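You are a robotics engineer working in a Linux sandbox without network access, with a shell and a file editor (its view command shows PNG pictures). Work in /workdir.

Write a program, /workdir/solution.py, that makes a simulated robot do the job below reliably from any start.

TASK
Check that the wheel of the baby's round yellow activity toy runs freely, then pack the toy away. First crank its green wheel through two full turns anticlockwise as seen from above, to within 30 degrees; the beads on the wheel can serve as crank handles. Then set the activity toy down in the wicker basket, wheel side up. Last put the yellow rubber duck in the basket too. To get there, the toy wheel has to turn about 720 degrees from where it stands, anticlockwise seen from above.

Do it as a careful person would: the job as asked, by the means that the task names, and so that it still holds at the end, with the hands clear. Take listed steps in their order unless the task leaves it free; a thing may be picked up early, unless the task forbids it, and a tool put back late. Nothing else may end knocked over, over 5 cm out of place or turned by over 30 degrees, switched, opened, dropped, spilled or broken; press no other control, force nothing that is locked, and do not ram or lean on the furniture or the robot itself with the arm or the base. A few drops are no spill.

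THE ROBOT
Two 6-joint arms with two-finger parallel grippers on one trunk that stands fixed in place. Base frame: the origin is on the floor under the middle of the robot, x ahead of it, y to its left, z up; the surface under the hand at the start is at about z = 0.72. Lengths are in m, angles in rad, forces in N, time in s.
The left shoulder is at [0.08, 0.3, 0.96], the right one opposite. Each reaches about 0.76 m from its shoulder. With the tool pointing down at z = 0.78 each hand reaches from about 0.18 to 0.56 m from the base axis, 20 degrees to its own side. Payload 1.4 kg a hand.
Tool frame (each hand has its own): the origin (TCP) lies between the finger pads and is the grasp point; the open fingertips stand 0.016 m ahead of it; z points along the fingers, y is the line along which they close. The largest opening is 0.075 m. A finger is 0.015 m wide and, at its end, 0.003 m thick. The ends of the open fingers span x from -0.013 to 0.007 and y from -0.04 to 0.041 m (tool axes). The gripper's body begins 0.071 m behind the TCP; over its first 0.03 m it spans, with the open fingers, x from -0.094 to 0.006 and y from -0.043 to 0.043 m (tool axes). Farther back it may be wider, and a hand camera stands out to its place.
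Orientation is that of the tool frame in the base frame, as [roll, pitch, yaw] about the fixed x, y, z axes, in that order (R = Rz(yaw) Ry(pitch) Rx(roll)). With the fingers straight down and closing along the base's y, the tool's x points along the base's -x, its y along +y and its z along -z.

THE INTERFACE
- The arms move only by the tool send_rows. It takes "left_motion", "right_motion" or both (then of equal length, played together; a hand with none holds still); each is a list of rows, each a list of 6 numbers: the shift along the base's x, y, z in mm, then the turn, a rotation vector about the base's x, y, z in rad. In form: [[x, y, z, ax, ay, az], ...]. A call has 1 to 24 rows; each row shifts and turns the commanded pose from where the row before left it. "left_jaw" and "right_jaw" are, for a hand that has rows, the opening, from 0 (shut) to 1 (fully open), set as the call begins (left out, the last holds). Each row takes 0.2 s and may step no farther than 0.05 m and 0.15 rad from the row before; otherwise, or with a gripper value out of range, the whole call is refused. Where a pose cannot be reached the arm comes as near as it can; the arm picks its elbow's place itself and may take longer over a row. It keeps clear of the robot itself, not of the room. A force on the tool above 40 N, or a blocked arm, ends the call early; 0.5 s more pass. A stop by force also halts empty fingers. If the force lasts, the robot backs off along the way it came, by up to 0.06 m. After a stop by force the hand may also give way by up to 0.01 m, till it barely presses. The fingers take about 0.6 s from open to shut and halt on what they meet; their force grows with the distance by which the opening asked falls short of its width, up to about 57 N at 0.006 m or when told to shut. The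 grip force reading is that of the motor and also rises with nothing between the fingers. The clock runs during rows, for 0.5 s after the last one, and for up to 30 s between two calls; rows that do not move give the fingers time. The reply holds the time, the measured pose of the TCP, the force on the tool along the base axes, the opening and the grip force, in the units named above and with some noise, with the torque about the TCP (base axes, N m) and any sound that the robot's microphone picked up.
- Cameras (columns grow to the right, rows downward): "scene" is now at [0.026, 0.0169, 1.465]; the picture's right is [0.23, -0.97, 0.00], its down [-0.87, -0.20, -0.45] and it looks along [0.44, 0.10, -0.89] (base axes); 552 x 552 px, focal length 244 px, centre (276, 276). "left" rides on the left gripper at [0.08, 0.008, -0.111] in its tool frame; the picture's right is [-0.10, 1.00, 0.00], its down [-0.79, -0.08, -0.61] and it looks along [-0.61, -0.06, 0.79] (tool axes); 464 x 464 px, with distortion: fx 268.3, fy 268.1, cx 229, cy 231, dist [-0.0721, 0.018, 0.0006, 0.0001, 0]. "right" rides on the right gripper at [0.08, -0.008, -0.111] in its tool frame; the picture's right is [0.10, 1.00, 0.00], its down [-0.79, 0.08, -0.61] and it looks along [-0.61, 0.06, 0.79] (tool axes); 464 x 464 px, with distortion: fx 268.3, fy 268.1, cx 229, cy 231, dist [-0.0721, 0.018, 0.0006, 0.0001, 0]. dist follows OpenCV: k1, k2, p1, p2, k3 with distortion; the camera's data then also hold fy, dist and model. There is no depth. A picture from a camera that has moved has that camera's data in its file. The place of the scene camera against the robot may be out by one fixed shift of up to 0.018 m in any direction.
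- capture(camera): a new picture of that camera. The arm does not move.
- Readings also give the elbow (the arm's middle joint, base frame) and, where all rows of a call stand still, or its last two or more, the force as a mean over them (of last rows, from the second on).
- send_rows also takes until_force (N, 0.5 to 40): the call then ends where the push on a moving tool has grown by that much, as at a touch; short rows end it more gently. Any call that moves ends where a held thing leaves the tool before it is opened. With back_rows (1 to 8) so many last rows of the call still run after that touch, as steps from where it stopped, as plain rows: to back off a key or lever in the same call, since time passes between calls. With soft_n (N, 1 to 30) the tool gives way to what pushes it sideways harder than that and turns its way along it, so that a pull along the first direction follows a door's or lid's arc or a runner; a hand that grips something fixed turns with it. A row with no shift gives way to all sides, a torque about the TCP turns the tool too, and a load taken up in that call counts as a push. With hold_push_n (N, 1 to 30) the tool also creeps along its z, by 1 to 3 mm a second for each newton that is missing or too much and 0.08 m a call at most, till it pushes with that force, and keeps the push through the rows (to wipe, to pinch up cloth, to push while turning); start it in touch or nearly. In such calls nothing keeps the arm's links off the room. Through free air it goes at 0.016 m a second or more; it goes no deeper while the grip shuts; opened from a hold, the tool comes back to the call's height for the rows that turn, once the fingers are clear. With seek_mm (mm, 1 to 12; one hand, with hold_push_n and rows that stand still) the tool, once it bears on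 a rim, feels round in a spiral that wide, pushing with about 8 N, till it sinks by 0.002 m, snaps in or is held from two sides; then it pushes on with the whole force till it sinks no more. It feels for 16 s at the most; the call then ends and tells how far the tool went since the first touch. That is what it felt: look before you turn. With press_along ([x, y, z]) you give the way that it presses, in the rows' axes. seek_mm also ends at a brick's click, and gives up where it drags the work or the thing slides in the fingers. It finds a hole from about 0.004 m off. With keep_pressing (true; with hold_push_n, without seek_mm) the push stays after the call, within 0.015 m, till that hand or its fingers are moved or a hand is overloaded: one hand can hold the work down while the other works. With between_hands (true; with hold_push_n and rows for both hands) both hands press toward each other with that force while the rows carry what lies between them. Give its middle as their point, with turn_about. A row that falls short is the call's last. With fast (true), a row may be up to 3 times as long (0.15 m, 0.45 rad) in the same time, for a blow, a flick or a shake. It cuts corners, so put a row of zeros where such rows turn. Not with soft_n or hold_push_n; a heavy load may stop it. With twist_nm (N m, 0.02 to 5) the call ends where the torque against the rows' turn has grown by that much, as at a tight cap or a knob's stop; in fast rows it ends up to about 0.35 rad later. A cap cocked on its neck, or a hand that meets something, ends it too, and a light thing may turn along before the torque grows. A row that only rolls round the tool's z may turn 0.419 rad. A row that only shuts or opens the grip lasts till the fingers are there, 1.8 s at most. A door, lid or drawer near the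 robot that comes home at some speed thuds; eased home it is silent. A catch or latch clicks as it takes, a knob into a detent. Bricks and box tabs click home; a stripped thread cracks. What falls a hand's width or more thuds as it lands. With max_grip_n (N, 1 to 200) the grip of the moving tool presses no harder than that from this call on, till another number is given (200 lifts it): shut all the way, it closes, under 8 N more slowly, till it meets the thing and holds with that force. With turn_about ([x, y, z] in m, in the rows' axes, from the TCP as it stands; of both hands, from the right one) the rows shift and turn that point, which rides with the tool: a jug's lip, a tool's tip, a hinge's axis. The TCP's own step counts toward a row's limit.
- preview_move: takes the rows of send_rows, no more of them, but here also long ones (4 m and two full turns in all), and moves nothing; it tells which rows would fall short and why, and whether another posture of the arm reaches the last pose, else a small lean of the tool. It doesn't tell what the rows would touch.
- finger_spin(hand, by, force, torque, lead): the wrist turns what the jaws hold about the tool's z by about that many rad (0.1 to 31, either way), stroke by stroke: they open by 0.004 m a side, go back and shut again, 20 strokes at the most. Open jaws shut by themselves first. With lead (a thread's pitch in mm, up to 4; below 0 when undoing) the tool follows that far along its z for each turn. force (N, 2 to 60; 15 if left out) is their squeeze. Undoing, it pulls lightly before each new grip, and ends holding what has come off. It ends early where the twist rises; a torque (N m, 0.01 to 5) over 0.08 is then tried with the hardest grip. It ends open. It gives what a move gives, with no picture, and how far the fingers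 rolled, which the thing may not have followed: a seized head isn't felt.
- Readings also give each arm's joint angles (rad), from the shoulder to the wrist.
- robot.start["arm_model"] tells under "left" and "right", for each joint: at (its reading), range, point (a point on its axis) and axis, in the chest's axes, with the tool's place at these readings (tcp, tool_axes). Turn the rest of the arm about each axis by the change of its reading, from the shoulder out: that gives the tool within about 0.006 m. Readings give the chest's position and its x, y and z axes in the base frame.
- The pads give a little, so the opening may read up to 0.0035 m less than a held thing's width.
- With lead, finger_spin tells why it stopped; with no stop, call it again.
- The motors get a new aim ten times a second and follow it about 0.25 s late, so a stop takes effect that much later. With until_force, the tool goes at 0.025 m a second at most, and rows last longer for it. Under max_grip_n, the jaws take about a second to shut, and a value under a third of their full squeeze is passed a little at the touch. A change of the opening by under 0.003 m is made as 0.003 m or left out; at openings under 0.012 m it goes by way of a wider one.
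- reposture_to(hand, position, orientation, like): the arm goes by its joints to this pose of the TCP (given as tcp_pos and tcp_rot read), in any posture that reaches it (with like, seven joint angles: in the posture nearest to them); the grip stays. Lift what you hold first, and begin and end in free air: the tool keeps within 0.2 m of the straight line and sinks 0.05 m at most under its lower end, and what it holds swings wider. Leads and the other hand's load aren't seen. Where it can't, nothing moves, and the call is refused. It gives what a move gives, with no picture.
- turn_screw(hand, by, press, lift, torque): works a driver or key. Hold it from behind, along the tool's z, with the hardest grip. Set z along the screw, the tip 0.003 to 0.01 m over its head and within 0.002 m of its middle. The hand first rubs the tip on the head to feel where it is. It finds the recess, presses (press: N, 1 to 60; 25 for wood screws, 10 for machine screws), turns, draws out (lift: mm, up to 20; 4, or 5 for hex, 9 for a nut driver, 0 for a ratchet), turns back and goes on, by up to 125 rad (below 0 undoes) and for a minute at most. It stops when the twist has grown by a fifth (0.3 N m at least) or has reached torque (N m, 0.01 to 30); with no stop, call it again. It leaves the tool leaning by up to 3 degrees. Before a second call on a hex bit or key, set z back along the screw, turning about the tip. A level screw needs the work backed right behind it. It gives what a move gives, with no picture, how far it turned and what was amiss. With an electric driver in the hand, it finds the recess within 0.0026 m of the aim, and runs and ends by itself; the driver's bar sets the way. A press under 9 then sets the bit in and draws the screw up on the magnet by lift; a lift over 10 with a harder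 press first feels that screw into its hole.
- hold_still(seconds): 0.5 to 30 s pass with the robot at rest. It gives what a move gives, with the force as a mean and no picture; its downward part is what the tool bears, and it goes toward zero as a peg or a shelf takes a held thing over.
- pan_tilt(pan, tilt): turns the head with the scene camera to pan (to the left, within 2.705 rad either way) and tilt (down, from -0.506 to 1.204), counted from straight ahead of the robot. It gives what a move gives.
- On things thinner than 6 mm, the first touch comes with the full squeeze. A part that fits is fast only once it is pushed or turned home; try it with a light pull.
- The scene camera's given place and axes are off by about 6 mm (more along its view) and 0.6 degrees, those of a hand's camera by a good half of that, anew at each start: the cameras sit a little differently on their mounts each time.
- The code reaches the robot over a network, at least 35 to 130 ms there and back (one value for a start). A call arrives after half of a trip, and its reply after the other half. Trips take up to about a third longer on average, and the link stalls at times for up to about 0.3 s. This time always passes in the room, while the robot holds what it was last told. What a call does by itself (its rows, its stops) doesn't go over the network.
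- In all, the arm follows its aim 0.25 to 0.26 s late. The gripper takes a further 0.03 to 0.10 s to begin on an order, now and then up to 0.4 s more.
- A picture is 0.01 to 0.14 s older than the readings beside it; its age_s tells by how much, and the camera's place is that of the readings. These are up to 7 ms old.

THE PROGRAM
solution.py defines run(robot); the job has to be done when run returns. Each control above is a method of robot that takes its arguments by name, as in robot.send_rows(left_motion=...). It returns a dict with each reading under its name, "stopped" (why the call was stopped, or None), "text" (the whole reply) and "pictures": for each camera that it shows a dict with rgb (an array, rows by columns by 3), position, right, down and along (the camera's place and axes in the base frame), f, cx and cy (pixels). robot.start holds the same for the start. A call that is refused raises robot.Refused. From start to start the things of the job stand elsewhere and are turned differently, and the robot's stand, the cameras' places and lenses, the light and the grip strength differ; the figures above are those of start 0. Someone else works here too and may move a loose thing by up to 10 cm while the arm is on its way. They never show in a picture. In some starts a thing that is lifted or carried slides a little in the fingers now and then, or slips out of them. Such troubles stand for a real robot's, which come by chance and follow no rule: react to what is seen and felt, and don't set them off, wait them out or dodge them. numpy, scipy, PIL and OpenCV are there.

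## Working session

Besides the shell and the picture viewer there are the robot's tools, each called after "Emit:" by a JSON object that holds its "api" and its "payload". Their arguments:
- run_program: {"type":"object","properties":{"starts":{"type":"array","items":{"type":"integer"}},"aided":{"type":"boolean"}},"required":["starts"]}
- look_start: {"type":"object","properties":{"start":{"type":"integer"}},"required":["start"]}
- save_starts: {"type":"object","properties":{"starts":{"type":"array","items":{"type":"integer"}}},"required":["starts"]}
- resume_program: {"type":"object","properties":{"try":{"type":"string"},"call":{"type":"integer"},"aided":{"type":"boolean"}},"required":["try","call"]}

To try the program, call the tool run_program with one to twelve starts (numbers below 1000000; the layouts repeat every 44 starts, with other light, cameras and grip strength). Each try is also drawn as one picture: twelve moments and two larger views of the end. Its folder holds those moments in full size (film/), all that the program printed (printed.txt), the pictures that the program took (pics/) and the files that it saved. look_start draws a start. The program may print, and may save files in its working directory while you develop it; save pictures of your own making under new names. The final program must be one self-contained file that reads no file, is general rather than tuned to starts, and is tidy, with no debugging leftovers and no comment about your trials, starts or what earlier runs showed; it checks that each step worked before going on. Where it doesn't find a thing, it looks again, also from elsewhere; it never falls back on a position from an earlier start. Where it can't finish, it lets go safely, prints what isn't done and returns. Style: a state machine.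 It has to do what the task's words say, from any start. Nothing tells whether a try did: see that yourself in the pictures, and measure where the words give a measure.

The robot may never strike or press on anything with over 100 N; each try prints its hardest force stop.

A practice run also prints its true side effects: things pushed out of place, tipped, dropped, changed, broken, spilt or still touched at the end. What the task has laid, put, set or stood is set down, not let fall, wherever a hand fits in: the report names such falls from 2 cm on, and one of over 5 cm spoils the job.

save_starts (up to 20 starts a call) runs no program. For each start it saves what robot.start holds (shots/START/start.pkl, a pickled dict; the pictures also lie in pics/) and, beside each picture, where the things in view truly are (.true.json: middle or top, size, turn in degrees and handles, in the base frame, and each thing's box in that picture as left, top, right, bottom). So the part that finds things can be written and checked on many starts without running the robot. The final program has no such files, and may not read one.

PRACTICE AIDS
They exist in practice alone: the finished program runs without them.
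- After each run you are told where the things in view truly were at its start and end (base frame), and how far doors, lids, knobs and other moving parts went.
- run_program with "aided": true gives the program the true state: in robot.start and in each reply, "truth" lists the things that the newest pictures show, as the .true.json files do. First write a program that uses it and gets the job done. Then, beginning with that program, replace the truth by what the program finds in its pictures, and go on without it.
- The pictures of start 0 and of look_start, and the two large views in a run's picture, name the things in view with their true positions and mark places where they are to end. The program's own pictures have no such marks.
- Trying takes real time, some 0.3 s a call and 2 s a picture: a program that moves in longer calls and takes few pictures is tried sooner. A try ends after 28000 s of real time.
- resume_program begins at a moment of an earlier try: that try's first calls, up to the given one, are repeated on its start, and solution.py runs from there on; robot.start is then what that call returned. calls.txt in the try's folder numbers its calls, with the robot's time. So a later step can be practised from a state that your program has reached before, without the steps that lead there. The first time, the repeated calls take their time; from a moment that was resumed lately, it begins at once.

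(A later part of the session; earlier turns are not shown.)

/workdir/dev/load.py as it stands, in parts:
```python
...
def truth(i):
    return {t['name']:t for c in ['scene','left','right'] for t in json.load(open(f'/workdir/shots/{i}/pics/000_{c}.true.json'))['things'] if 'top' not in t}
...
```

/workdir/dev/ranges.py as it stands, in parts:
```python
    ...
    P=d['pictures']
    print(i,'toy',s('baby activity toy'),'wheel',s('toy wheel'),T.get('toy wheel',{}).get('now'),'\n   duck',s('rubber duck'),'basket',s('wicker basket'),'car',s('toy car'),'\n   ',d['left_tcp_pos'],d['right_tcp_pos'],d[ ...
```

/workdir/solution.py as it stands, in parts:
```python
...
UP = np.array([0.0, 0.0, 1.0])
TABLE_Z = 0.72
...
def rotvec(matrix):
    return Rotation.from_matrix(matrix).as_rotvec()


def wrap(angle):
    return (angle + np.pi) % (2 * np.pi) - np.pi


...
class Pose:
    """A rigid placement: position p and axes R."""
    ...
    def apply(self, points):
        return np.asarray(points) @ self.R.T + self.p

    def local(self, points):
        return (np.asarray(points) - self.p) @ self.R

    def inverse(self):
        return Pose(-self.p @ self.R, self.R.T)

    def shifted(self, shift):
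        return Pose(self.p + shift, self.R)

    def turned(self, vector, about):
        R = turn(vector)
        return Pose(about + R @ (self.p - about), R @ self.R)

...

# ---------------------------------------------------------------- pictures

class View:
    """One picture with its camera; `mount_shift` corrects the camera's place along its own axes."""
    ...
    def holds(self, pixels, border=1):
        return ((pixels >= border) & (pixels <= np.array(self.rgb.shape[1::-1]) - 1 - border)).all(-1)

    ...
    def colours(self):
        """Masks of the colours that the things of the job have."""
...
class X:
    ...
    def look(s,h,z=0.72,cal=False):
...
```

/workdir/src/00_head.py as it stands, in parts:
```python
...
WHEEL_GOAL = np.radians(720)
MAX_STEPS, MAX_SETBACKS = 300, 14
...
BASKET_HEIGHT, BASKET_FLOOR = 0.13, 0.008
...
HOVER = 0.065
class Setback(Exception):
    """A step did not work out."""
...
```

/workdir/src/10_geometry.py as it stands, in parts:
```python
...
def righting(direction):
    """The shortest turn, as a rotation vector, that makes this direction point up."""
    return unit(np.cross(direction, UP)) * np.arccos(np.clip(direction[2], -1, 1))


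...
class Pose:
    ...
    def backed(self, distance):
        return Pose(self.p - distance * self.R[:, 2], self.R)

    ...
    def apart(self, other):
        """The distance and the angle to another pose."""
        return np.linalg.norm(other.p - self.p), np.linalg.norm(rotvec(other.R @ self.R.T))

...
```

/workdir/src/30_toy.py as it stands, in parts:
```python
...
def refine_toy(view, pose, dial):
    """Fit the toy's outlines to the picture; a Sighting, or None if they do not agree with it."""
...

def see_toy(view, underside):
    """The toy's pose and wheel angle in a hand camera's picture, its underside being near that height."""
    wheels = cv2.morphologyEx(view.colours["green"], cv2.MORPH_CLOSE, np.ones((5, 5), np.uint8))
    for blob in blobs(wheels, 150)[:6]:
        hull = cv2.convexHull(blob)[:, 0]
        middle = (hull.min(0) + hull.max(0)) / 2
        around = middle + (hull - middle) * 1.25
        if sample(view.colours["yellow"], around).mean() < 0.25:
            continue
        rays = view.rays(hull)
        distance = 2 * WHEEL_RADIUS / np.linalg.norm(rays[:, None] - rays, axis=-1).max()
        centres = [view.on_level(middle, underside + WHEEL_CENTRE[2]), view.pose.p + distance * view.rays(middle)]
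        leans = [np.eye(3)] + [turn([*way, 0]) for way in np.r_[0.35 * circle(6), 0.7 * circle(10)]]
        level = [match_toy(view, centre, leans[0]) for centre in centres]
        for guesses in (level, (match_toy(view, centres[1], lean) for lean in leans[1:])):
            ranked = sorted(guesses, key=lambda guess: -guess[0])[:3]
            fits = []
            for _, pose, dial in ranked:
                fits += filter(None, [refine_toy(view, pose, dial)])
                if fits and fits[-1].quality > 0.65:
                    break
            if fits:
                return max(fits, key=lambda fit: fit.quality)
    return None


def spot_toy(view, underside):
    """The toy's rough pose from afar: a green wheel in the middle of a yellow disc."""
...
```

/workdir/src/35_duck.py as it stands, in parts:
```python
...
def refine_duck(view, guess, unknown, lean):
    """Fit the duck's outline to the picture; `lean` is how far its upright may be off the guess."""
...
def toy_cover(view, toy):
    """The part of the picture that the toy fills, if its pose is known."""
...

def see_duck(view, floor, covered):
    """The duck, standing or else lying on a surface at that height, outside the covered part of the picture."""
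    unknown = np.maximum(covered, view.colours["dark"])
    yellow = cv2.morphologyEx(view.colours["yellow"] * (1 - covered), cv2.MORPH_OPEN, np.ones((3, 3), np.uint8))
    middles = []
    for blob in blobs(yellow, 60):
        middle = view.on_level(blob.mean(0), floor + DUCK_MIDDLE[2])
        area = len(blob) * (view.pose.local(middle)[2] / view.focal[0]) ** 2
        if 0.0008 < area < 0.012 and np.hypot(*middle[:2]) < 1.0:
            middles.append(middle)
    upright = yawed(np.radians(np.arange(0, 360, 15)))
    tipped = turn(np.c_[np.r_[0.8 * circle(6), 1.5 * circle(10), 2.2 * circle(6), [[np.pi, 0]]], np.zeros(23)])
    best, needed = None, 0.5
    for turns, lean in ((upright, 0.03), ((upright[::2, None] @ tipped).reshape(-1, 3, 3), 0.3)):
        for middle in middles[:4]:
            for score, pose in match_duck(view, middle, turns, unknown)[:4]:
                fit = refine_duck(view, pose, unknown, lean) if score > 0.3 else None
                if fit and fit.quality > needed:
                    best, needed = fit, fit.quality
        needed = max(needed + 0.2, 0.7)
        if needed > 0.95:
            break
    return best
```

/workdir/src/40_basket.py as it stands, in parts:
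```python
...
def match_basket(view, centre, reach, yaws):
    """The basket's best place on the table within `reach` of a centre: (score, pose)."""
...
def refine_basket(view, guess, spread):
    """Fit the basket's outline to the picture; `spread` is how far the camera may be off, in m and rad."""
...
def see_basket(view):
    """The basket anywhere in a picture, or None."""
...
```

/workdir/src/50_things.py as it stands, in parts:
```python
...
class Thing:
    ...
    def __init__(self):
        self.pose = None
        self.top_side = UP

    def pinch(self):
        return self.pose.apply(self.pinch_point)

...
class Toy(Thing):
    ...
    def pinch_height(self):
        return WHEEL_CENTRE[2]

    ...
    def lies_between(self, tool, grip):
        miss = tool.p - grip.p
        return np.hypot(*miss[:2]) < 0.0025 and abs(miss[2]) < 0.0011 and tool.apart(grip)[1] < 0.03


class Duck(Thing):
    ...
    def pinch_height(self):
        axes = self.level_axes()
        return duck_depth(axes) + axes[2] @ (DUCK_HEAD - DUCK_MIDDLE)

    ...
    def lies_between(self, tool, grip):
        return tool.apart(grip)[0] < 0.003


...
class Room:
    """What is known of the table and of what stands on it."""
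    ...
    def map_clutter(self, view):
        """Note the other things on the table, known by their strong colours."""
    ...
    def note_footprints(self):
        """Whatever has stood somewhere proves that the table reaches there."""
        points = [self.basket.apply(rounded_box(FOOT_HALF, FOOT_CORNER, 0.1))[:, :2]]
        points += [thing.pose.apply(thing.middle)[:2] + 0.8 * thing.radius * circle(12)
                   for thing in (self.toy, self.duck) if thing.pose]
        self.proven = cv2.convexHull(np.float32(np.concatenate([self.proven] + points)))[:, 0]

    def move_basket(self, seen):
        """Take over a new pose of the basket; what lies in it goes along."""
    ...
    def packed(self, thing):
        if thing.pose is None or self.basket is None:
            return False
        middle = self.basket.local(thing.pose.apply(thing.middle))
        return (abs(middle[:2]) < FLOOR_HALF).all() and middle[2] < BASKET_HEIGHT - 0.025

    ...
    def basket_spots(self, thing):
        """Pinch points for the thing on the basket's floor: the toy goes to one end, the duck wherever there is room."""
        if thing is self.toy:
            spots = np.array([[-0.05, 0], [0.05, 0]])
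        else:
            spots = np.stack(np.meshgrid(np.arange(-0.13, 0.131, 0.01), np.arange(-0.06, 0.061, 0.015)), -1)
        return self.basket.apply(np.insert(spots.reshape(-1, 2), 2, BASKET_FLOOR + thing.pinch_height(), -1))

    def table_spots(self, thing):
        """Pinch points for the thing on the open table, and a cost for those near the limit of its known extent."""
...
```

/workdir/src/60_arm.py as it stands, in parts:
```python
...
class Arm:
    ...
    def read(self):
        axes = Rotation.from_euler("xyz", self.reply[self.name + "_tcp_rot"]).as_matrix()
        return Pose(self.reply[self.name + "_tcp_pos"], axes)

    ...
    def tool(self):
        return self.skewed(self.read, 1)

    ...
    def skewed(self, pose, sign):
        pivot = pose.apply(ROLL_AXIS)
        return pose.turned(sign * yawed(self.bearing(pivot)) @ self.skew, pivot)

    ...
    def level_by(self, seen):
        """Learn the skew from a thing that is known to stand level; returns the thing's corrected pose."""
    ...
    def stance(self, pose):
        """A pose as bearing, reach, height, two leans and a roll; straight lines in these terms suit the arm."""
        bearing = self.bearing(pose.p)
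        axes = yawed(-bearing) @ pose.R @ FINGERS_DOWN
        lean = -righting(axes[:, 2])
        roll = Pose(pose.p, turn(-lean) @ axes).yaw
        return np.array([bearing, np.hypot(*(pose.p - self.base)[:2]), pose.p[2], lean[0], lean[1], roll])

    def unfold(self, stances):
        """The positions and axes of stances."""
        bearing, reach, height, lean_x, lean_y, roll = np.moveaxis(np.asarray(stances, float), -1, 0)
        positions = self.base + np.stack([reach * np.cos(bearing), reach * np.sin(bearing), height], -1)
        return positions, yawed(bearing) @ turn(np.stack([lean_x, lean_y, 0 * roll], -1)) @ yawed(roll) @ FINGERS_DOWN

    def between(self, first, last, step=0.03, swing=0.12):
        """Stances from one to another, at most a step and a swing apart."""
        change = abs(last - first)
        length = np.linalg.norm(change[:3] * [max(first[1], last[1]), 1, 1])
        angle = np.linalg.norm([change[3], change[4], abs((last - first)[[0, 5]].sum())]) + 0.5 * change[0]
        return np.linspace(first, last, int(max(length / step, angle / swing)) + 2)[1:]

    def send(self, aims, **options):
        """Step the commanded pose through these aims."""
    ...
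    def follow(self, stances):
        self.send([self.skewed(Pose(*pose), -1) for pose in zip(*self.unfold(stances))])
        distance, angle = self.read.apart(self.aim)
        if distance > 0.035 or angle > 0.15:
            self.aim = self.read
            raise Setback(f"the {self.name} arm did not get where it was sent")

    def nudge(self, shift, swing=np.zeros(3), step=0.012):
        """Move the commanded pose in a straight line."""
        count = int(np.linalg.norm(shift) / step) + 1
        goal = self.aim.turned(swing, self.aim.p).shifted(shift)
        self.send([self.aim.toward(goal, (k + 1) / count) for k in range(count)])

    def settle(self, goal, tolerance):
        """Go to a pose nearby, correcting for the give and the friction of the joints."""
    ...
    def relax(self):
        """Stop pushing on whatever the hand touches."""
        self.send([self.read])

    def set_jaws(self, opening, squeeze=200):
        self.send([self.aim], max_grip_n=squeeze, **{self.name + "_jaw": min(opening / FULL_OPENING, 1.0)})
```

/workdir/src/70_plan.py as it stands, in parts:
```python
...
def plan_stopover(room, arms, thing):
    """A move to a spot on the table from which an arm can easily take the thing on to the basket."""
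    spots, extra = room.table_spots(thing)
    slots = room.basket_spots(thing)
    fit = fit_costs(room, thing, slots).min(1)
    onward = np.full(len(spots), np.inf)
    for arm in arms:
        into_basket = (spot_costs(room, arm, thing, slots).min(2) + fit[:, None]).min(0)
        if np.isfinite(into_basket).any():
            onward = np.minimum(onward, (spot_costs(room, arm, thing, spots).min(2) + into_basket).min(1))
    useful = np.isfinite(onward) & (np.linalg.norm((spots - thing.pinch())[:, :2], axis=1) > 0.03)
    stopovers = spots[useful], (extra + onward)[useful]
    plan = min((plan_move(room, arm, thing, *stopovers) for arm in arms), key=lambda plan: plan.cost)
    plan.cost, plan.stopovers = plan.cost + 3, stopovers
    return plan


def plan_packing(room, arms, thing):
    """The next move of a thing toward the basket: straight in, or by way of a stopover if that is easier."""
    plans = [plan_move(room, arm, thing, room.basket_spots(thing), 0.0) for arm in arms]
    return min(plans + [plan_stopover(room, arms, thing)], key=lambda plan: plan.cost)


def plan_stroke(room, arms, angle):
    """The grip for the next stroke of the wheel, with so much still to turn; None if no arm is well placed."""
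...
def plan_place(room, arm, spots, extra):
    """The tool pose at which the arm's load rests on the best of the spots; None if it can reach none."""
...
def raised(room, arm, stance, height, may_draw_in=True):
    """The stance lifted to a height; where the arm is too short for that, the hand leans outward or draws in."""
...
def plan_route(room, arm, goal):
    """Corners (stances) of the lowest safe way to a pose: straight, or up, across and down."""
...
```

```bash
cd /workdir && python3 - <<'E'
s=open('src/70_plan.py').read()
s=s.replace('''    plan.cost, plan.stopovers = plan.cost + 3, stopovers
''','''    plan.cost, plan.stopovers = plan.cost + 3 + 5 * thing.stopovers_made, stopovers
''')
open('src/70_plan.py','w').write(s)
s=open('src/50_things.py').read()
s=s.replace('''        self.top_side = UP
''','''        self.top_side = UP
        self.stopovers_made = 0
''')
open('src/50_things.py','w').write(s)
E
cat > src/80_job.py <<'E'
# ---------------------------------------------------------------- the job

class Job:
    """The state machine. Each state is a method that returns the next state, or None when there is nothing left."""

    def __init__(self, robot):
        self.robot, self.room = robot, Room()
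        self.toy, self.duck = self.room.toy, self.room.duck
        self.arms = [Arm(robot, "left"), Arm(robot, "right")]
        self.scene_shift = None
        self.dial, self.turned = 0.0, None
        self.plan, self.picked_from = None, None
        self.setbacks, self.verified = 0, False

    def run(self):
        state = self.survey
        for _ in range(MAX_STEPS):
            try:
                state = state()
            except (Setback, self.robot.Refused) as trouble:
                print("Setback:", trouble)
                self.setbacks += 1
                state = self.recover if self.setbacks <= MAX_SETBACKS else self.give_up
            if state is None:
                return
        self.give_up()

    # ------------------------------------------------------------ states

    def survey(self):
        """With both arms out of the way, see from the head where everything is."""
        for arm in self.arms:
            self.park(arm)
        view = self.scene()
        if not self.note_basket(see_basket(view)):
            return self.find_basket
        if self.scene_shift is None:
            return self.calibrate
        self.note_from_afar(view)
        self.room.map_clutter(view)
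        return self.decide

    def find_basket(self):
        pan, tilt = self.robot.start["head pan, tilt"]
        for more_pan, more_tilt in ((0, -0.25), (0.6, 0), (-0.6, 0), (1.2, 0), (-1.2, 0)):
            self.robot.pan_tilt(pan=pan + more_pan, tilt=tilt + more_tilt)
            if self.note_basket(see_basket(self.scene())):
                return self.survey
        raise Setback("the basket is nowhere to be seen")

    def calibrate(self):
        """Look at the basket with a hand and with the head, to learn how far each is off."""
        arm = self.basket_arm()
        self.travel(arm, self.lookout(arm, self.room.basket.p, 0.1))
        by_head = see_basket(self.scene())
        by_hand = self.basket_from_hand(arm, arm.look(), 0.06)
        self.scene_shift = np.zeros(3)
        if by_head and by_hand:
            self.room.move_basket(arm.level_by(by_hand.pose))
            self.scene_shift = self.room.basket.p - by_head.pose.p
        return self.survey

    def decide(self):
        """Choose the next thing to do, in the order of the task."""
        room, toy = self.room, self.toy
        room.note_footprints()
        self.verified = False
        if toy.pose is None:
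            return self.search
        if abs(self.left_to_turn()) > np.radians(16 if room.packed(toy) else 9):
            self.plan = plan_stroke(room, self.arms, self.left_to_turn()) or plan_stopover(room, self.arms, toy)
        elif not self.toy_packed():
            self.plan = plan_packing(room, self.arms, toy)
        elif self.duck.pose is None:
            return self.search
        elif not room.packed(self.duck):
            self.plan = plan_packing(room, self.arms, self.duck)
        else:
            return self.verify
        if np.isinf(self.plan.cost):
            raise Setback(f"no arm can get at the {self.plan.thing.name}")
        return self.approach

    def search(self):
        """Sweep the hand cameras over the table and the basket for what is lost."""
        thing = self.toy if self.toy.pose is None else self.duck
        for arm in sorted(self.arms, key=lambda arm: arm is self.basket_arm()):
            outward_side = np.sign(arm.base[1])
            places = [arm.base + 0.37 * np.array([np.cos(bearing), outward_side * np.sin(bearing), 0])
                      for bearing in (1.2, 0.6, 0.0, -0.6, -1.1)]
            for place in [self.room.basket.p] * (arm is self.basket_arm()) + places:
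                self.travel(arm, self.lookout(arm, place, 0.1))
                if self.sight(arm, thing, arm.look()):
                    return self.decide
        raise Setback(f"the {thing.name} is nowhere to be seen")

    def approach(self):
        """Stop short of the grip and make sure that the thing is still where it was."""
        arm, thing = self.plan.arm, self.plan.thing
        self.travel(arm, thing.grip(self.plan.yaw, self.plan.tilt).backed(HOVER))
        arm.set_jaws(thing.opening)
        if self.track(arm, thing) > 0.01:
            return self.decide
        return self.grip

    def grip(self):
        """Bring the fingers round the thing under the eye of the hand camera, and close them."""
        arm, thing, plan = self.plan.arm, self.plan.thing, self.plan
        for back in (0.025, 0.006, 0, 0, 0, 0):
            arm.settle(thing.grip(plan.yaw, plan.tilt).backed(back), 0.0007 + 0.06 * back)
            if self.track(arm, thing) > 0.008:
                self.withdraw(arm)
                return self.decide
            if thing.lies_between(arm.tool, thing.grip(plan.yaw, plan.tilt)):
                break
        else:
            if arm.tool.apart(thing.grip(plan.yaw, plan.tilt))[0] > 0.004:
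                raise Setback(f"the fingers did not get round the {thing.name}")
        if thing is self.toy and self.turned is None:
            self.turned = 0.0
        arm.set_jaws(0.0, thing.squeeze)
        if not arm.holds(thing):
            raise Setback(f"the fingers missed the {thing.name}")
        return self.crank if plan.stroke else self.lift

    def crank(self):
        """Turn the wheel through one stroke, let go, and read how far it went."""
        arm, stroke = self.plan.arm, self.plan.stroke
        start, axle, centre = arm.tool, self.toy.pose.R[:, 2], self.toy.pinch()
        angles = np.linspace(0, stroke, int(abs(stroke) / 0.1) + 2)
        self.dial, self.turned = self.dial + 0.7 * stroke, self.turned + 0.7 * stroke
        arm.send([arm.skewed(start.turned(angle * axle, centre), -1) for angle in angles])
        self.let_go(arm, self.toy)
        self.track(arm, self.toy)
        return self.survey if abs(self.left_to_turn()) < np.radians(9) else self.decide

    def lift(self):
        """Raise the thing off its support and see that it has come along."""
        arm, thing = self.plan.arm, self.plan.thing
        self.picked_from = thing.pinch()
        arm.load, arm.in_hand = thing, arm.tool.inverse() * thing.pose
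        arm.nudge(0.045 * UP, step=0.008)
        self.sight_load(arm, arm.look())
        return self.carry_to_table if self.plan.stopovers else self.carry_to_basket

    def carry_to_table(self):
        arm = self.plan.arm
        goal = self.place_for(arm, *self.plan.stopovers)
        self.travel(arm, goal.shifted(0.035 * UP))
        self.sight_load(arm, arm.look())
        arm.load.stopovers_made += 1
        self.lower(arm, self.place_for(arm, *self.plan.stopovers))
        return self.release

    def carry_to_basket(self):
        """Hold the thing over its place in the basket, check both once more, and lower it."""
        arm, room = self.plan.arm, self.room
        for _ in range(5):
            goal = self.place_for(arm, room.basket_spots(arm.load), 0.0)
            above = raised(room, arm, arm.stance(goal), goal.p[2] + BASKET_HEIGHT + 0.025, may_draw_in=False)
            self.travel(arm, Pose(*arm.unfold(above)))
            view = arm.look()
            self.sight_load(arm, view)
            self.check_basket(arm, view)
            revised = self.place_for(arm, room.basket_spots(arm.load), 0.0)
            if np.linalg.norm((revised.p - goal.p)[:2]) < 0.02 and goal.apart(revised)[1] < 0.2:
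                self.lower(arm, revised)
                return self.release
        raise Setback("the basket's place is unclear")

    def release(self):
        arm, thing = self.plan.arm, self.plan.arm.load
        self.let_go(arm, thing)
        self.track(arm, thing)
        return self.survey

    def verify(self):
        """Look into the basket: the toy lies level with its wheel at the goal, and the duck is there too."""
        arm, unseen = self.basket_arm(), [self.toy, self.duck]
        for target, short in ((self.room.basket.p, 0.08), (self.toy.pose.p, 0.03), (self.duck.pose.p, 0.03)):
            if unseen:
                self.travel(arm, self.lookout(arm, target, short))
                view = arm.look()
                unseen = [thing for thing in unseen if not self.sight(arm, thing, view)]
        for thing in unseen:
            thing.pose = None
        self.verified = True
        return self.survey if self.undone() else self.finish

    def finish(self):
        for arm in self.arms:
            self.park(arm)
        print(f"Done: the wheel turned {np.degrees(self.turned):.0f} degrees; the toy and the duck are in the basket.")

    def recover(self):
        """Put down what is still held, get the hands clear and look again."""
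        for arm in self.arms:
            if arm.load and arm.holds(arm.load) and self.sight(arm, arm.load, arm.look()):
                self.put_back(arm)
            elif arm.load:
                arm.load.pose, arm.load = None, None
            if arm.gap < 0.06:
                arm.relax()
                arm.set_jaws(0.068)
            if arm.tool.p[2] < TABLE_Z + 0.1:
                self.withdraw(arm)
        return self.survey

    def give_up(self):
        for step in (self.recover, lambda: [self.park(arm) for arm in self.arms]):
            try:
                step()
            except (Setback, self.robot.Refused) as trouble:
                print("Setback:", trouble)
        print("Not done:", "; ".join(self.undone()) or "the last look into the basket")

    # ------------------------------------------------------------ how things stand

    def left_to_turn(self):
        return WHEEL_GOAL - (self.turned or 0.0)

    def toy_packed(self):
        return self.room.packed(self.toy) and self.toy.pose.lean < 0.17

    def undone(self):
        faults = (("turning the wheel twice round", abs(self.left_to_turn()) > np.radians(16)),
                  ("setting the toy down in the basket", not self.toy_packed()),
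                  ("putting the duck in the basket", not self.room.packed(self.duck)))
        return [step for step, faulty in faults if faulty]

    # ------------------------------------------------------------ looking

    def scene(self):
        view = View(self.robot.capture(camera="scene")["pictures"]["scene"])
        if self.scene_shift is not None:
            view.pose = view.pose.shifted(self.scene_shift)
        return view

    def note_basket(self, seen):
        """Take in the head's sighting of the basket, unless it only confirms what is known better."""
        if seen is None or seen.quality < 0.3:
            return False
        known = self.room.basket
        if (known is None or np.linalg.norm((seen.pose.p - known.p)[:2]) > 0.015
                or abs(wrap(2 * (seen.pose.yaw - known.yaw))) > 0.12):
            self.room.move_basket(seen.pose)
        return True

    def note_from_afar(self, view):
        """Take in the head's sightings of the toy and the duck, where they are news."""
        for thing in (self.toy, self.duck):
            if self.room.packed(thing):
                continue
            if thing is self.toy:
                seen = spot_toy(view, TABLE_Z)
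            else:
                seen = see_duck(view, TABLE_Z, toy_cover(view, self.toy.pose))
            if seen and (thing.pose is None or np.linalg.norm((seen.pose.p - thing.pose.p)[:2]) > 0.025):
                thing.pose = seen.pose

    def basket_from_hand(self, arm, view, doubt):
        basket = self.room.basket
        guess = match_basket(view, basket.p, 0.03, basket.yaw + np.array([-0.05, 0.0, 0.05]))[1]
        fits = filter(None, (refine_basket(view, pose, (0.005, doubt)) for pose in (basket, guess)))
        best = max(fits, key=lambda fit: fit.quality, default=None)
        return best if best and best.quality > 0.2 else None

    def check_basket(self, arm, view):
        """Find the basket again from above it, with the head if it has been moved and with the hand for the last bit."""
        self.note_basket(see_basket(self.scene()))
        seen = self.basket_from_hand(arm, view, 0.012)
        if seen and np.linalg.norm((seen.pose.p - self.room.basket.p)[:2]) < 0.025:
            self.room.move_basket(seen.pose.turned(righting(seen.pose.R[:, 2]), arm.tool.p))

    def sight(self, arm, thing, view):
        """Update a thing from a hand camera's picture; False if it does not show there."""
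        held = thing is arm.load
        floor = thing.pinch()[2] - thing.pinch_height() if held else TABLE_Z + BASKET_FLOOR * self.room.packed(thing)
        if thing is self.toy:
            seen = see_toy(view, floor, thing.pose and (thing.pose, self.dial))
        else:
            seen = see_duck(view, floor, toy_cover(view, self.toy.pose), thing.pose if held else None)
        if seen is None:
            return False
        thing.pose = seen.pose
        if thing is self.toy:
            if self.turned is not None:
                self.turned += wrap(seen.dial - self.dial)
            self.dial = seen.dial
            if not held and seen.quality > 0.55:
                thing.pose = arm.level_by(seen.pose)
        elif not held:
            if seen.pose.lean < 0.2:
                thing.pose = seen.pose.turned(righting(seen.pose.R[:, 2]), thing.pinch())
            thing.top_side = thing.pose.R[2]
        return True

    def track(self, arm, thing):
        """Look at a thing near the hand; returns how far it is from where it was believed to be."""
        before = arm.tool.local(thing.pinch())
        if not self.sight(arm, thing, arm.look()) and not self.sight(arm, thing, arm.look()):
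            thing.pose = None
            raise Setback(f"the {thing.name} is not in view")
        return np.linalg.norm(arm.tool.local(thing.pinch()) - before)

    def sight_load(self, arm, view):
        """See how the load sits in the fingers now."""
        if self.sight(arm, arm.load, view):
            arm.in_hand = arm.tool.inverse() * arm.load.pose
            if np.linalg.norm(arm.in_hand.apply(arm.load.pinch_point)) > 0.04:
                raise Setback(f"the {arm.load.name} did not come along")

    # ------------------------------------------------------------ moving

    def basket_arm(self):
        return min(self.arms, key=lambda arm: np.linalg.norm(arm.base - self.room.basket.p))

    def lookout(self, arm, target, short):
        """A high pose whose camera looks down on a target from a little short of it."""
        reach = np.clip(np.hypot(*(target - arm.base)[:2]) - short, 0.22, 0.42)
        return Pose(*arm.unfold(raised(self.room, arm, np.array([arm.bearing(target), reach, 0, 0, 0, 0]), 0.98)))

    def park(self, arm):
        rest = Pose(*arm.unfold([1.2 * np.sign(arm.base[1]), 0.27, 0.99, 0, 0, 0]))
        if arm.tool.apart(rest)[0] > 0.04:
            self.follow_route(arm, rest)

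    def travel(self, arm, goal):
        for other in self.arms:
            if other is not arm:
                self.park(other)
        self.follow_route(arm, goal)

    def follow_route(self, arm, goal):
        pace = (0.02, 0.07) if arm.load else (0.035, 0.12)
        corners = plan_route(self.room, arm, goal)
        for first, last in zip([arm.stance(arm.tool)] + corners, corners):
            if abs(last - first).max() > 0.002:
                arm.follow(arm.between(first, last, *pace))

    def place_for(self, arm, spots, extra):
        goal = plan_place(self.room, arm, spots, extra)
        if goal is None:
            raise Setback(f"there is no room for the {arm.load.name} within reach")
        return goal

    def lower(self, arm, goal):
        """Lower the load until its support takes it over, which shows in the hand's ceasing to follow its aim."""
        near = goal.shifted(0.018 * UP)
        arm.follow(arm.between(arm.stance(arm.tool), arm.stance(near), 0.012, 0.06))
        if arm.tool.p[2] > near.p[2] + 0.014:
            arm.nudge(0.05 * UP)
            raise Setback(f"the {arm.load.name} caught on something")
        arm.nudge(np.r_[(near.p - arm.tool.p)[:2], -0.003], rotvec(near.R @ arm.tool.R.T))
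        trail = arm.read.p[2] - arm.aim.p[2]
        for _ in range(16):
            arm.nudge(-0.004 * UP)
            if arm.read.p[2] - arm.aim.p[2] > max(trail, 0.003) + 0.007:
                return
        raise Setback(f"nothing took the weight of the {arm.load.name}")

    def put_back(self, arm):
        """Set the load down on the table, near where it was taken from."""
        arm.in_hand = arm.tool.inverse() * arm.load.pose
        spots, extra = self.room.table_spots(arm.load)
        goal = self.place_for(arm, spots, extra + 20 * np.linalg.norm(spots - self.picked_from, axis=1))
        self.travel(arm, goal.shifted(0.035 * UP))
        self.lower(arm, goal)
        self.let_go(arm, arm.load)

    def let_go(self, arm, thing):
        arm.relax()
        arm.load = None
        arm.set_jaws(max(min(thing.opening, arm.gap + 0.02), 0.06))
        self.withdraw(arm)

    def withdraw(self, arm):
        arm.follow(arm.between(arm.stance(arm.tool), arm.stance(arm.tool.backed(HOVER)), 0.015))


def run(robot):
    Job(robot).run()
E
python3 - <<'E'
s=open('/workdir/src/30_toy.py').read()
s=s.replace('''def see_toy(view, underside):
    """The toy's pose and wheel angle in a hand camera's picture, its underside being near that height."""
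    wheels''','''def see_toy(view, underside, expected=None):
    """The toy in a hand camera's picture, its underside being near that height; `expected` is a pose and wheel angle."""
    best = refine_toy(view, *expected) if expected else None
    wheels''')
s=s.replace('''            fits = []
            for _, pose, dial in ranked:
                fits += filter(None, [refine_toy(view, pose, dial)])
                if fits and fits[-1].quality > 0.65:
                    break
            if fits:
                return max(fits, key=lambda fit: fit.quality)
    return None
''','''            for _, pose, dial in ranked:
                fit = refine_toy(view, pose, dial)
                if fit and fit.quality > (best.quality if best else 0):
                    best = fit
                if best and best.quality > 0.65:
                    return best
    return best
''')
open('/workdir/src/30_toy.py','w').write(s)
s=open('/workdir/src/35_duck.py').read()
s=s.replace('''def see_duck(view, floor, covered):
    """The duck, standing or else lying on a surface at that height, outside the covered part of the picture."""
    unknown = np.maximum(covered, view.colours["dark"])
''','''def see_duck(view, floor, covered, held=None):
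    """The duck, standing or else lying at that height, outside the covered part of the picture; or near a held pose."""
    unknown = np.maximum(covered, view.colours["dark"])
    best = held and refine_duck(view, held, unknown, 0.3)
    if best and best.quality > 0.6:
        return best
''')
open('/workdir/src/35_duck.py','w').write(s)
E
cat > dev/trace.py <<'E'


# ---- development trace
import pickle, time, traceback
np.set_printoptions(precision=3, suppress=True, linewidth=200)
class Spy:
    def __init__(s, robot):
        s.r = robot; s.start = robot.start; s.Refused = robot.Refused; s.n = 0; s.t = 0; s.truth = {}; s.log = []; s.note(robot.start)
    def note(s, r):
        for t in r.get('truth', []) or []:
            if 'top' not in t: s.truth[t['name']] = t
        s.t = r.get('time_s', s.t)
    def __getattr__(s, name):
        def f(**k):
            r = getattr(s.r, name)(**k); s.n += 1; s.note(r)
            s.log.append((name, k, {a: b for a, b in r.items() if a != 'text'}))
            if r.get('stopped'): print('   STOP', r['stopped'])
            if name == 'send_rows':
                extra = [l for l in r['text'].split('\n') if not any(l.startswith(p) for p in ('time_s', 'left_', 'right_', 'chest', 'head pan', 'left joints', 'right joints', 'truth'))]
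                if extra: print('   TEXT', extra)
            return r
        return f
SPY = None; VIEWS = []
def mm(v): return (np.asarray(v) * 1000).round(1)
def _state(name):
    f = getattr(Job, name)
    def g(self):
        print(f'[{SPY.n:3d} {SPY.t:6.1f}] {name}')
        r = f(self)
        if name == 'decide' and r == self.approach:
            p = self.plan; print(f'      plan {p.arm.name} {p.thing.name} cost {p.cost:.1f} yaw {np.degrees(wrap(p.yaw - p.arm.bearing(p.thing.pinch()))):.0f} tilt {np.degrees(p.tilt):.0f} stroke {np.degrees(p.stroke):.0f} stop {bool(p.stopovers)}')
        if name in ('survey', 'calibrate'):
            print('      basket', self.room.basket and (self.room.basket.p[:2], round(np.degrees(self.room.basket.yaw), 1)), 'toy', self.toy.pose and self.toy.pose.p, 'duck', self.duck.pose and self.duck.pose.p, 'shift', self.scene_shift, [np.degrees(a.skew) for a in self.arms])
        return r
    setattr(Job, name, g)
for _n in 'survey find_basket calibrate decide search approach grip crank lift carry_to_table carry_to_basket release verify finish recover give_up'.split(): _state(_n)
_sight = Job.sight
def sight(self, arm, thing, view):
    before = thing.pose
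    ok = _sight(self, arm, thing, view)
    VIEWS.append((SPY.n, thing.name, view.pose.p, view.pose.R, before and (before.p, before.R), thing is arm.load, self.toy.pose and (self.toy.pose.p, self.toy.pose.R)))
    T = SPY.truth.get('baby activity toy' if thing is self.toy else 'rubber duck', {})
    tr = (T.get('centre'), T.get('yaw'), T.get('tilt'), SPY.truth.get('toy wheel', {}).get('now') if thing is self.toy else '') if T else ''
    if not ok: print(f'      #{SPY.n} {thing.name} NOT SEEN', tr); return ok
    miss = ''
    if self.plan and self.plan.thing is thing and thing is not arm.load: miss = 'miss %s' % mm(arm.tool.p - thing.grip(self.plan.yaw, self.plan.tilt).p)
    print(f'      #{SPY.n} {thing.name[-4:]} q {LAST[0]:.2f} at', thing.pose.apply(thing.middle), f'yaw {np.degrees(thing.pose.yaw):.0f} lean {np.degrees(thing.pose.lean):.1f}', 'in tool', mm(arm.tool.local(thing.pinch())), miss,
          f'turned {np.degrees(self.turned or 0):.1f} skew {np.degrees(arm.skew)[:2].round(1)}' if thing is self.toy else '', f'gap {arm.gap}', tr)
    return ok
Job.sight = sight
LAST = [0]
def _q(f):
    def g(*a):
        r = f(*a); LAST[0] = r.quality if r else 0; return r
    return g
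see_toy, see_duck = _q(see_toy), _q(see_duck)
_bfh = Job.basket_from_hand
def bfh(self, arm, view, doubt):
    r = _bfh(self, arm, view, doubt); T = SPY.truth.get('wicker basket', {})
    VIEWS.append((SPY.n, 'basket', view.pose.p, view.pose.R, (self.room.basket.p, self.room.basket.R), False, None))
    print(f'      #{SPY.n} basket by hand', r and (r.pose.turned(righting(r.pose.R[:, 2]), arm.tool.p).p, round(np.degrees(r.pose.yaw), 1), round(np.degrees(r.pose.lean), 1), round(r.quality, 2)), 'was', self.room.basket.p[:2], T.get('centre'), T.get('yaw'))
    return r
Job.basket_from_hand = bfh
_nb = Job.note_basket
def nb(self, seen):
    print('      basket by head', seen and (seen.pose.p, round(np.degrees(seen.pose.yaw), 1), round(seen.quality, 2))); return _nb(self, seen)
Job.note_basket = nb
_lower = Job.lower
def lower(self, arm, goal):
    n = SPY.n; _lower(self, arm, goal)
    print('      lowered: miss', mm(arm.tool.p - goal.p), 'trail', mm(arm.read.p - arm.aim.p), 'z', mm([r[arm.name + '_tcp_pos'][2] - goal.p[2] for _, _, r in SPY.log[n:]]), 'Fz', [r[arm.name + '_ft_force'][2] for _, _, r in SPY.log[n:]])
Job.lower = lower
def run(robot):
    global SPY
    SPY = Spy(robot); VIEWS.clear(); t0 = time.process_time()
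    try: Job(SPY).run()
    except Exception: traceback.print_exc(file=__import__('sys').stdout)
    finally:
        print('calls', SPY.n, 'time', SPY.t, 'cpu %.0f' % (time.process_time() - t0))
        pickle.dump((robot.start, SPY.log, VIEWS), open('log.pkl', 'wb'))
E
cat > build.sh <<'E'
#!/bin/bash
cd /workdir; cat src/*.py > solution.py; [ "$1" = dev ] && cat dev/trace.py >> solution.py; python3 -c "import ast;ast.parse(open('solution.py').read())"; wc -l solution.py
E
chmod +x build.sh; ./build.sh dev
```

```text
1597 solution.py
```

Emit:
{"api": "run_program", "payload": {"starts": [7], "aided": true}}

```text
start 7: the program ran to its end; ended at 832 s after 587 calls; force stops 0; side effects: none; picture: runs/005_start7/film.png
truly, at the start (base frame, m): toy wheel middle [0.392, -0.045, 0.759], turned to 0.0 degrees (shut 0.0, open 180.0); baby activity toy middle [0.392, -0.043, 0.736], turned -5.0 degrees; wicker basket top [0.388, 0.225, 0.728], turned -178.0 degrees; rubber duck middle [0.58, -0.268, 0.758], turned 2.0 degrees; wicker basket middle [0.388, 0.225, 0.785], turned -178.0 degrees; toy car middle [0.3, -0.32, 0.751], turned -90.0 degrees; right toy key middle [0.434, -0.085, 0.754], slid to -0.0 (shut 0.0, open 0.003); left toy key middle [0.344, -0.077, 0.754], slid to -0.0 (shut 0.0, open 0.003); screwdriver middle [0.63, -0.468, 0.731], turned 84.0 degrees; screwdriver middle [0.668, 0.451, 0.733], turned 42.0 degrees; left teal door pivot pin middle [0.604, 0.547, 0.733], slid to -0.0 (shut 0.0, open 0.008); left teal door handle screw middle [0.598, 0.582, 0.754], turned to -0.0 degrees (shut 0.0, open 720.0); left pink door pivot pin middle [0.647, 0.577, 0.785], slid to -0.0 (shut 0.0, open 0.008)
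truly, at the end (base frame, m): toy wheel middle [0.443, 0.229, 0.767], turned to 715.5 degrees (shut 0.0, open 180.0); baby activity toy middle [0.443, 0.231, 0.745], turned 8.0 degrees; wicker basket top [0.388, 0.225, 0.728], turned -178.0 degrees; rubber duck middle [0.381, -0.036, 0.758], turned 3.0 degrees; wicker basket middle [0.388, 0.225, 0.785], turned -178.0 degrees; toy car middle [0.3, -0.32, 0.751], turned -90.0 degrees; cabinet top panel middle [0.284, -0.815, 0.74], turned -94.0 degrees
truly, parts that move: toy wheel turns from 0 (shut) to 180 (open) degrees: 0 at the start, 0 to 718.8 on the way, 715.5 at the end; right toy key slides from 0 (shut) to 3 (open) mm: -0 at the start, -0 to -0 on the way, -0 at the end; left toy key slides from 0 (shut) to 3 (open) mm: -0 at the start, -0 to -0 on the way, -0 at the end; left teal door pivot pin slides from 0 (shut) to 8 (open) mm: -0 at the start, -0 to -0 on the way, -0 at the end; left teal door handle screw turns from 0 (shut) to 720 (open) degrees: -0 at the start, -0 to -0 on the way, -0 at the end; left pink door pivot pin slides from 0 (shut) to 8 (open) mm: -0 at the start, -0 to -0 on the way, -0 at the end; right orange cabinet door turns from 0 (shut) to 150 (open) degrees: 0 at the start, 0 to 0 on the way, 0 at the end; left orange cabinet door turns from 0 (shut) to 150 (open) degrees: 0 at the start, 0 to 0 on the way, 0 at the end
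, 0.758], 3.0, 0, '')
[548  771.0] decide
      plan left rubber duck cost 1.5 yaw 44 tilt 8 stroke 0 stop False
[548  771.0] approach
      #551 duck q 0.86 at [ 0.386 -0.026  0.753] yaw 4 lean 0.0 in tool [-12.8  -0.3  65.6] miss [-16.8  -0.4  60.9]  gap 0.0679 ([0.381, -0.036, 0.758], 3.0, 0, '')
[551  774.8] grip
      #554 rubber duck NOT SEEN ([0.381, -0.036, 0.758], 3.0, 0, '')
      #555 rubber duck NOT SEEN ([0.381, -0.036, 0.758], 3.0, 0, '')
Setback: the rubber duck is not in view
[555  777.4] recover
[556  780.4] survey
      basket by head (array([0.389, 0.228, 0.72 ]), np.float64(1.7), np.float64(0.79))
      basket (array([0.389, 0.228]), np.float64(2.0)) toy [0.444 0.231 0.72 ] duck [ 0.381 -0.037  0.719] shift [-0.008  0.007  0.006] [array([ 0.87 , -5.383,  0.   ]), array([-1.934,  2.298,  0.   ])]
[560  788.5] decide
      plan left rubber duck cost 2.7 yaw 45 tilt 8 stroke 0 stop False
[560  788.5] approach
      #565 duck q 0.88 at [ 0.386 -0.027  0.753] yaw 4 lean 0.0 in tool [-14.8   9.9  72. ] miss [-20.5  -9.7  66.8]  gap 0.0679 ([0.381, -0.036, 0.758], 3.0, 0, '')
[565  800.2] decide
      plan left rubber duck cost 1.5 yaw 44 tilt 8 stroke 0 stop False
[565  800.2] approach
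      #568 duck q 0.88 at [ 0.386 -0.026  0.753] yaw 4 lean 0.0 in tool [-11.    1.   65.9] miss [-15.4  -1.3  61.4]  gap 0.0679 ([0.381, -0.036, 0.758], 3.0, 0, '')
[568  804.2] grip
      #571 rubber duck NOT SEEN ([0.381, -0.036, 0.758], 3.0, 0, '')
      #572 duck q 0.52 at [ 0.379 -0.029  0.745] yaw 156 lean 0.0 in tool [36.4  2.  29.7] miss [36.2 -1.7 32.3]  gap 0.0679 ([0.381, -0.036, 0.758], 3.0, 0, '')
[573  809.9] decide
      plan left rubber duck cost 1.1 yaw 47 tilt 0 stroke 0 stop False
[573  809.9] approach
      #576 duck q 0.86 at [ 0.384 -0.028  0.754] yaw 4 lean 0.0 in tool [-38.1  -2.4  69.7] miss [-35.5   3.   65.8]  gap 0.0679 ([0.381, -0.036, 0.758], 3.0, 0, '')
[576  813.9] decide
      plan left rubber duck cost 1.5 yaw 44 tilt 8 stroke 0 stop False
[576  813.9] approach
      #579 duck q 0.89 at [ 0.385 -0.028  0.754] yaw 4 lean 0.0 in tool [-11.8  -1.8  69. ] miss [-16.1   1.4  64.5]  gap 0.0679 ([0.381, -0.036, 0.758], 3.0, 0, '')
[579  818.1] grip
      #582 rubber duck NOT SEEN ([0.381, -0.036, 0.758], 3.0, 0, '')
      #583 rubber duck NOT SEEN ([0.381, -0.036, 0.758], 3.0, 0, '')
Setback: the rubber duck is not in view
[583  820.8] give_up
[583  820.8] recover
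Not done: putting the duck in the basket
calls 587 time 831.9 cpu 123
```

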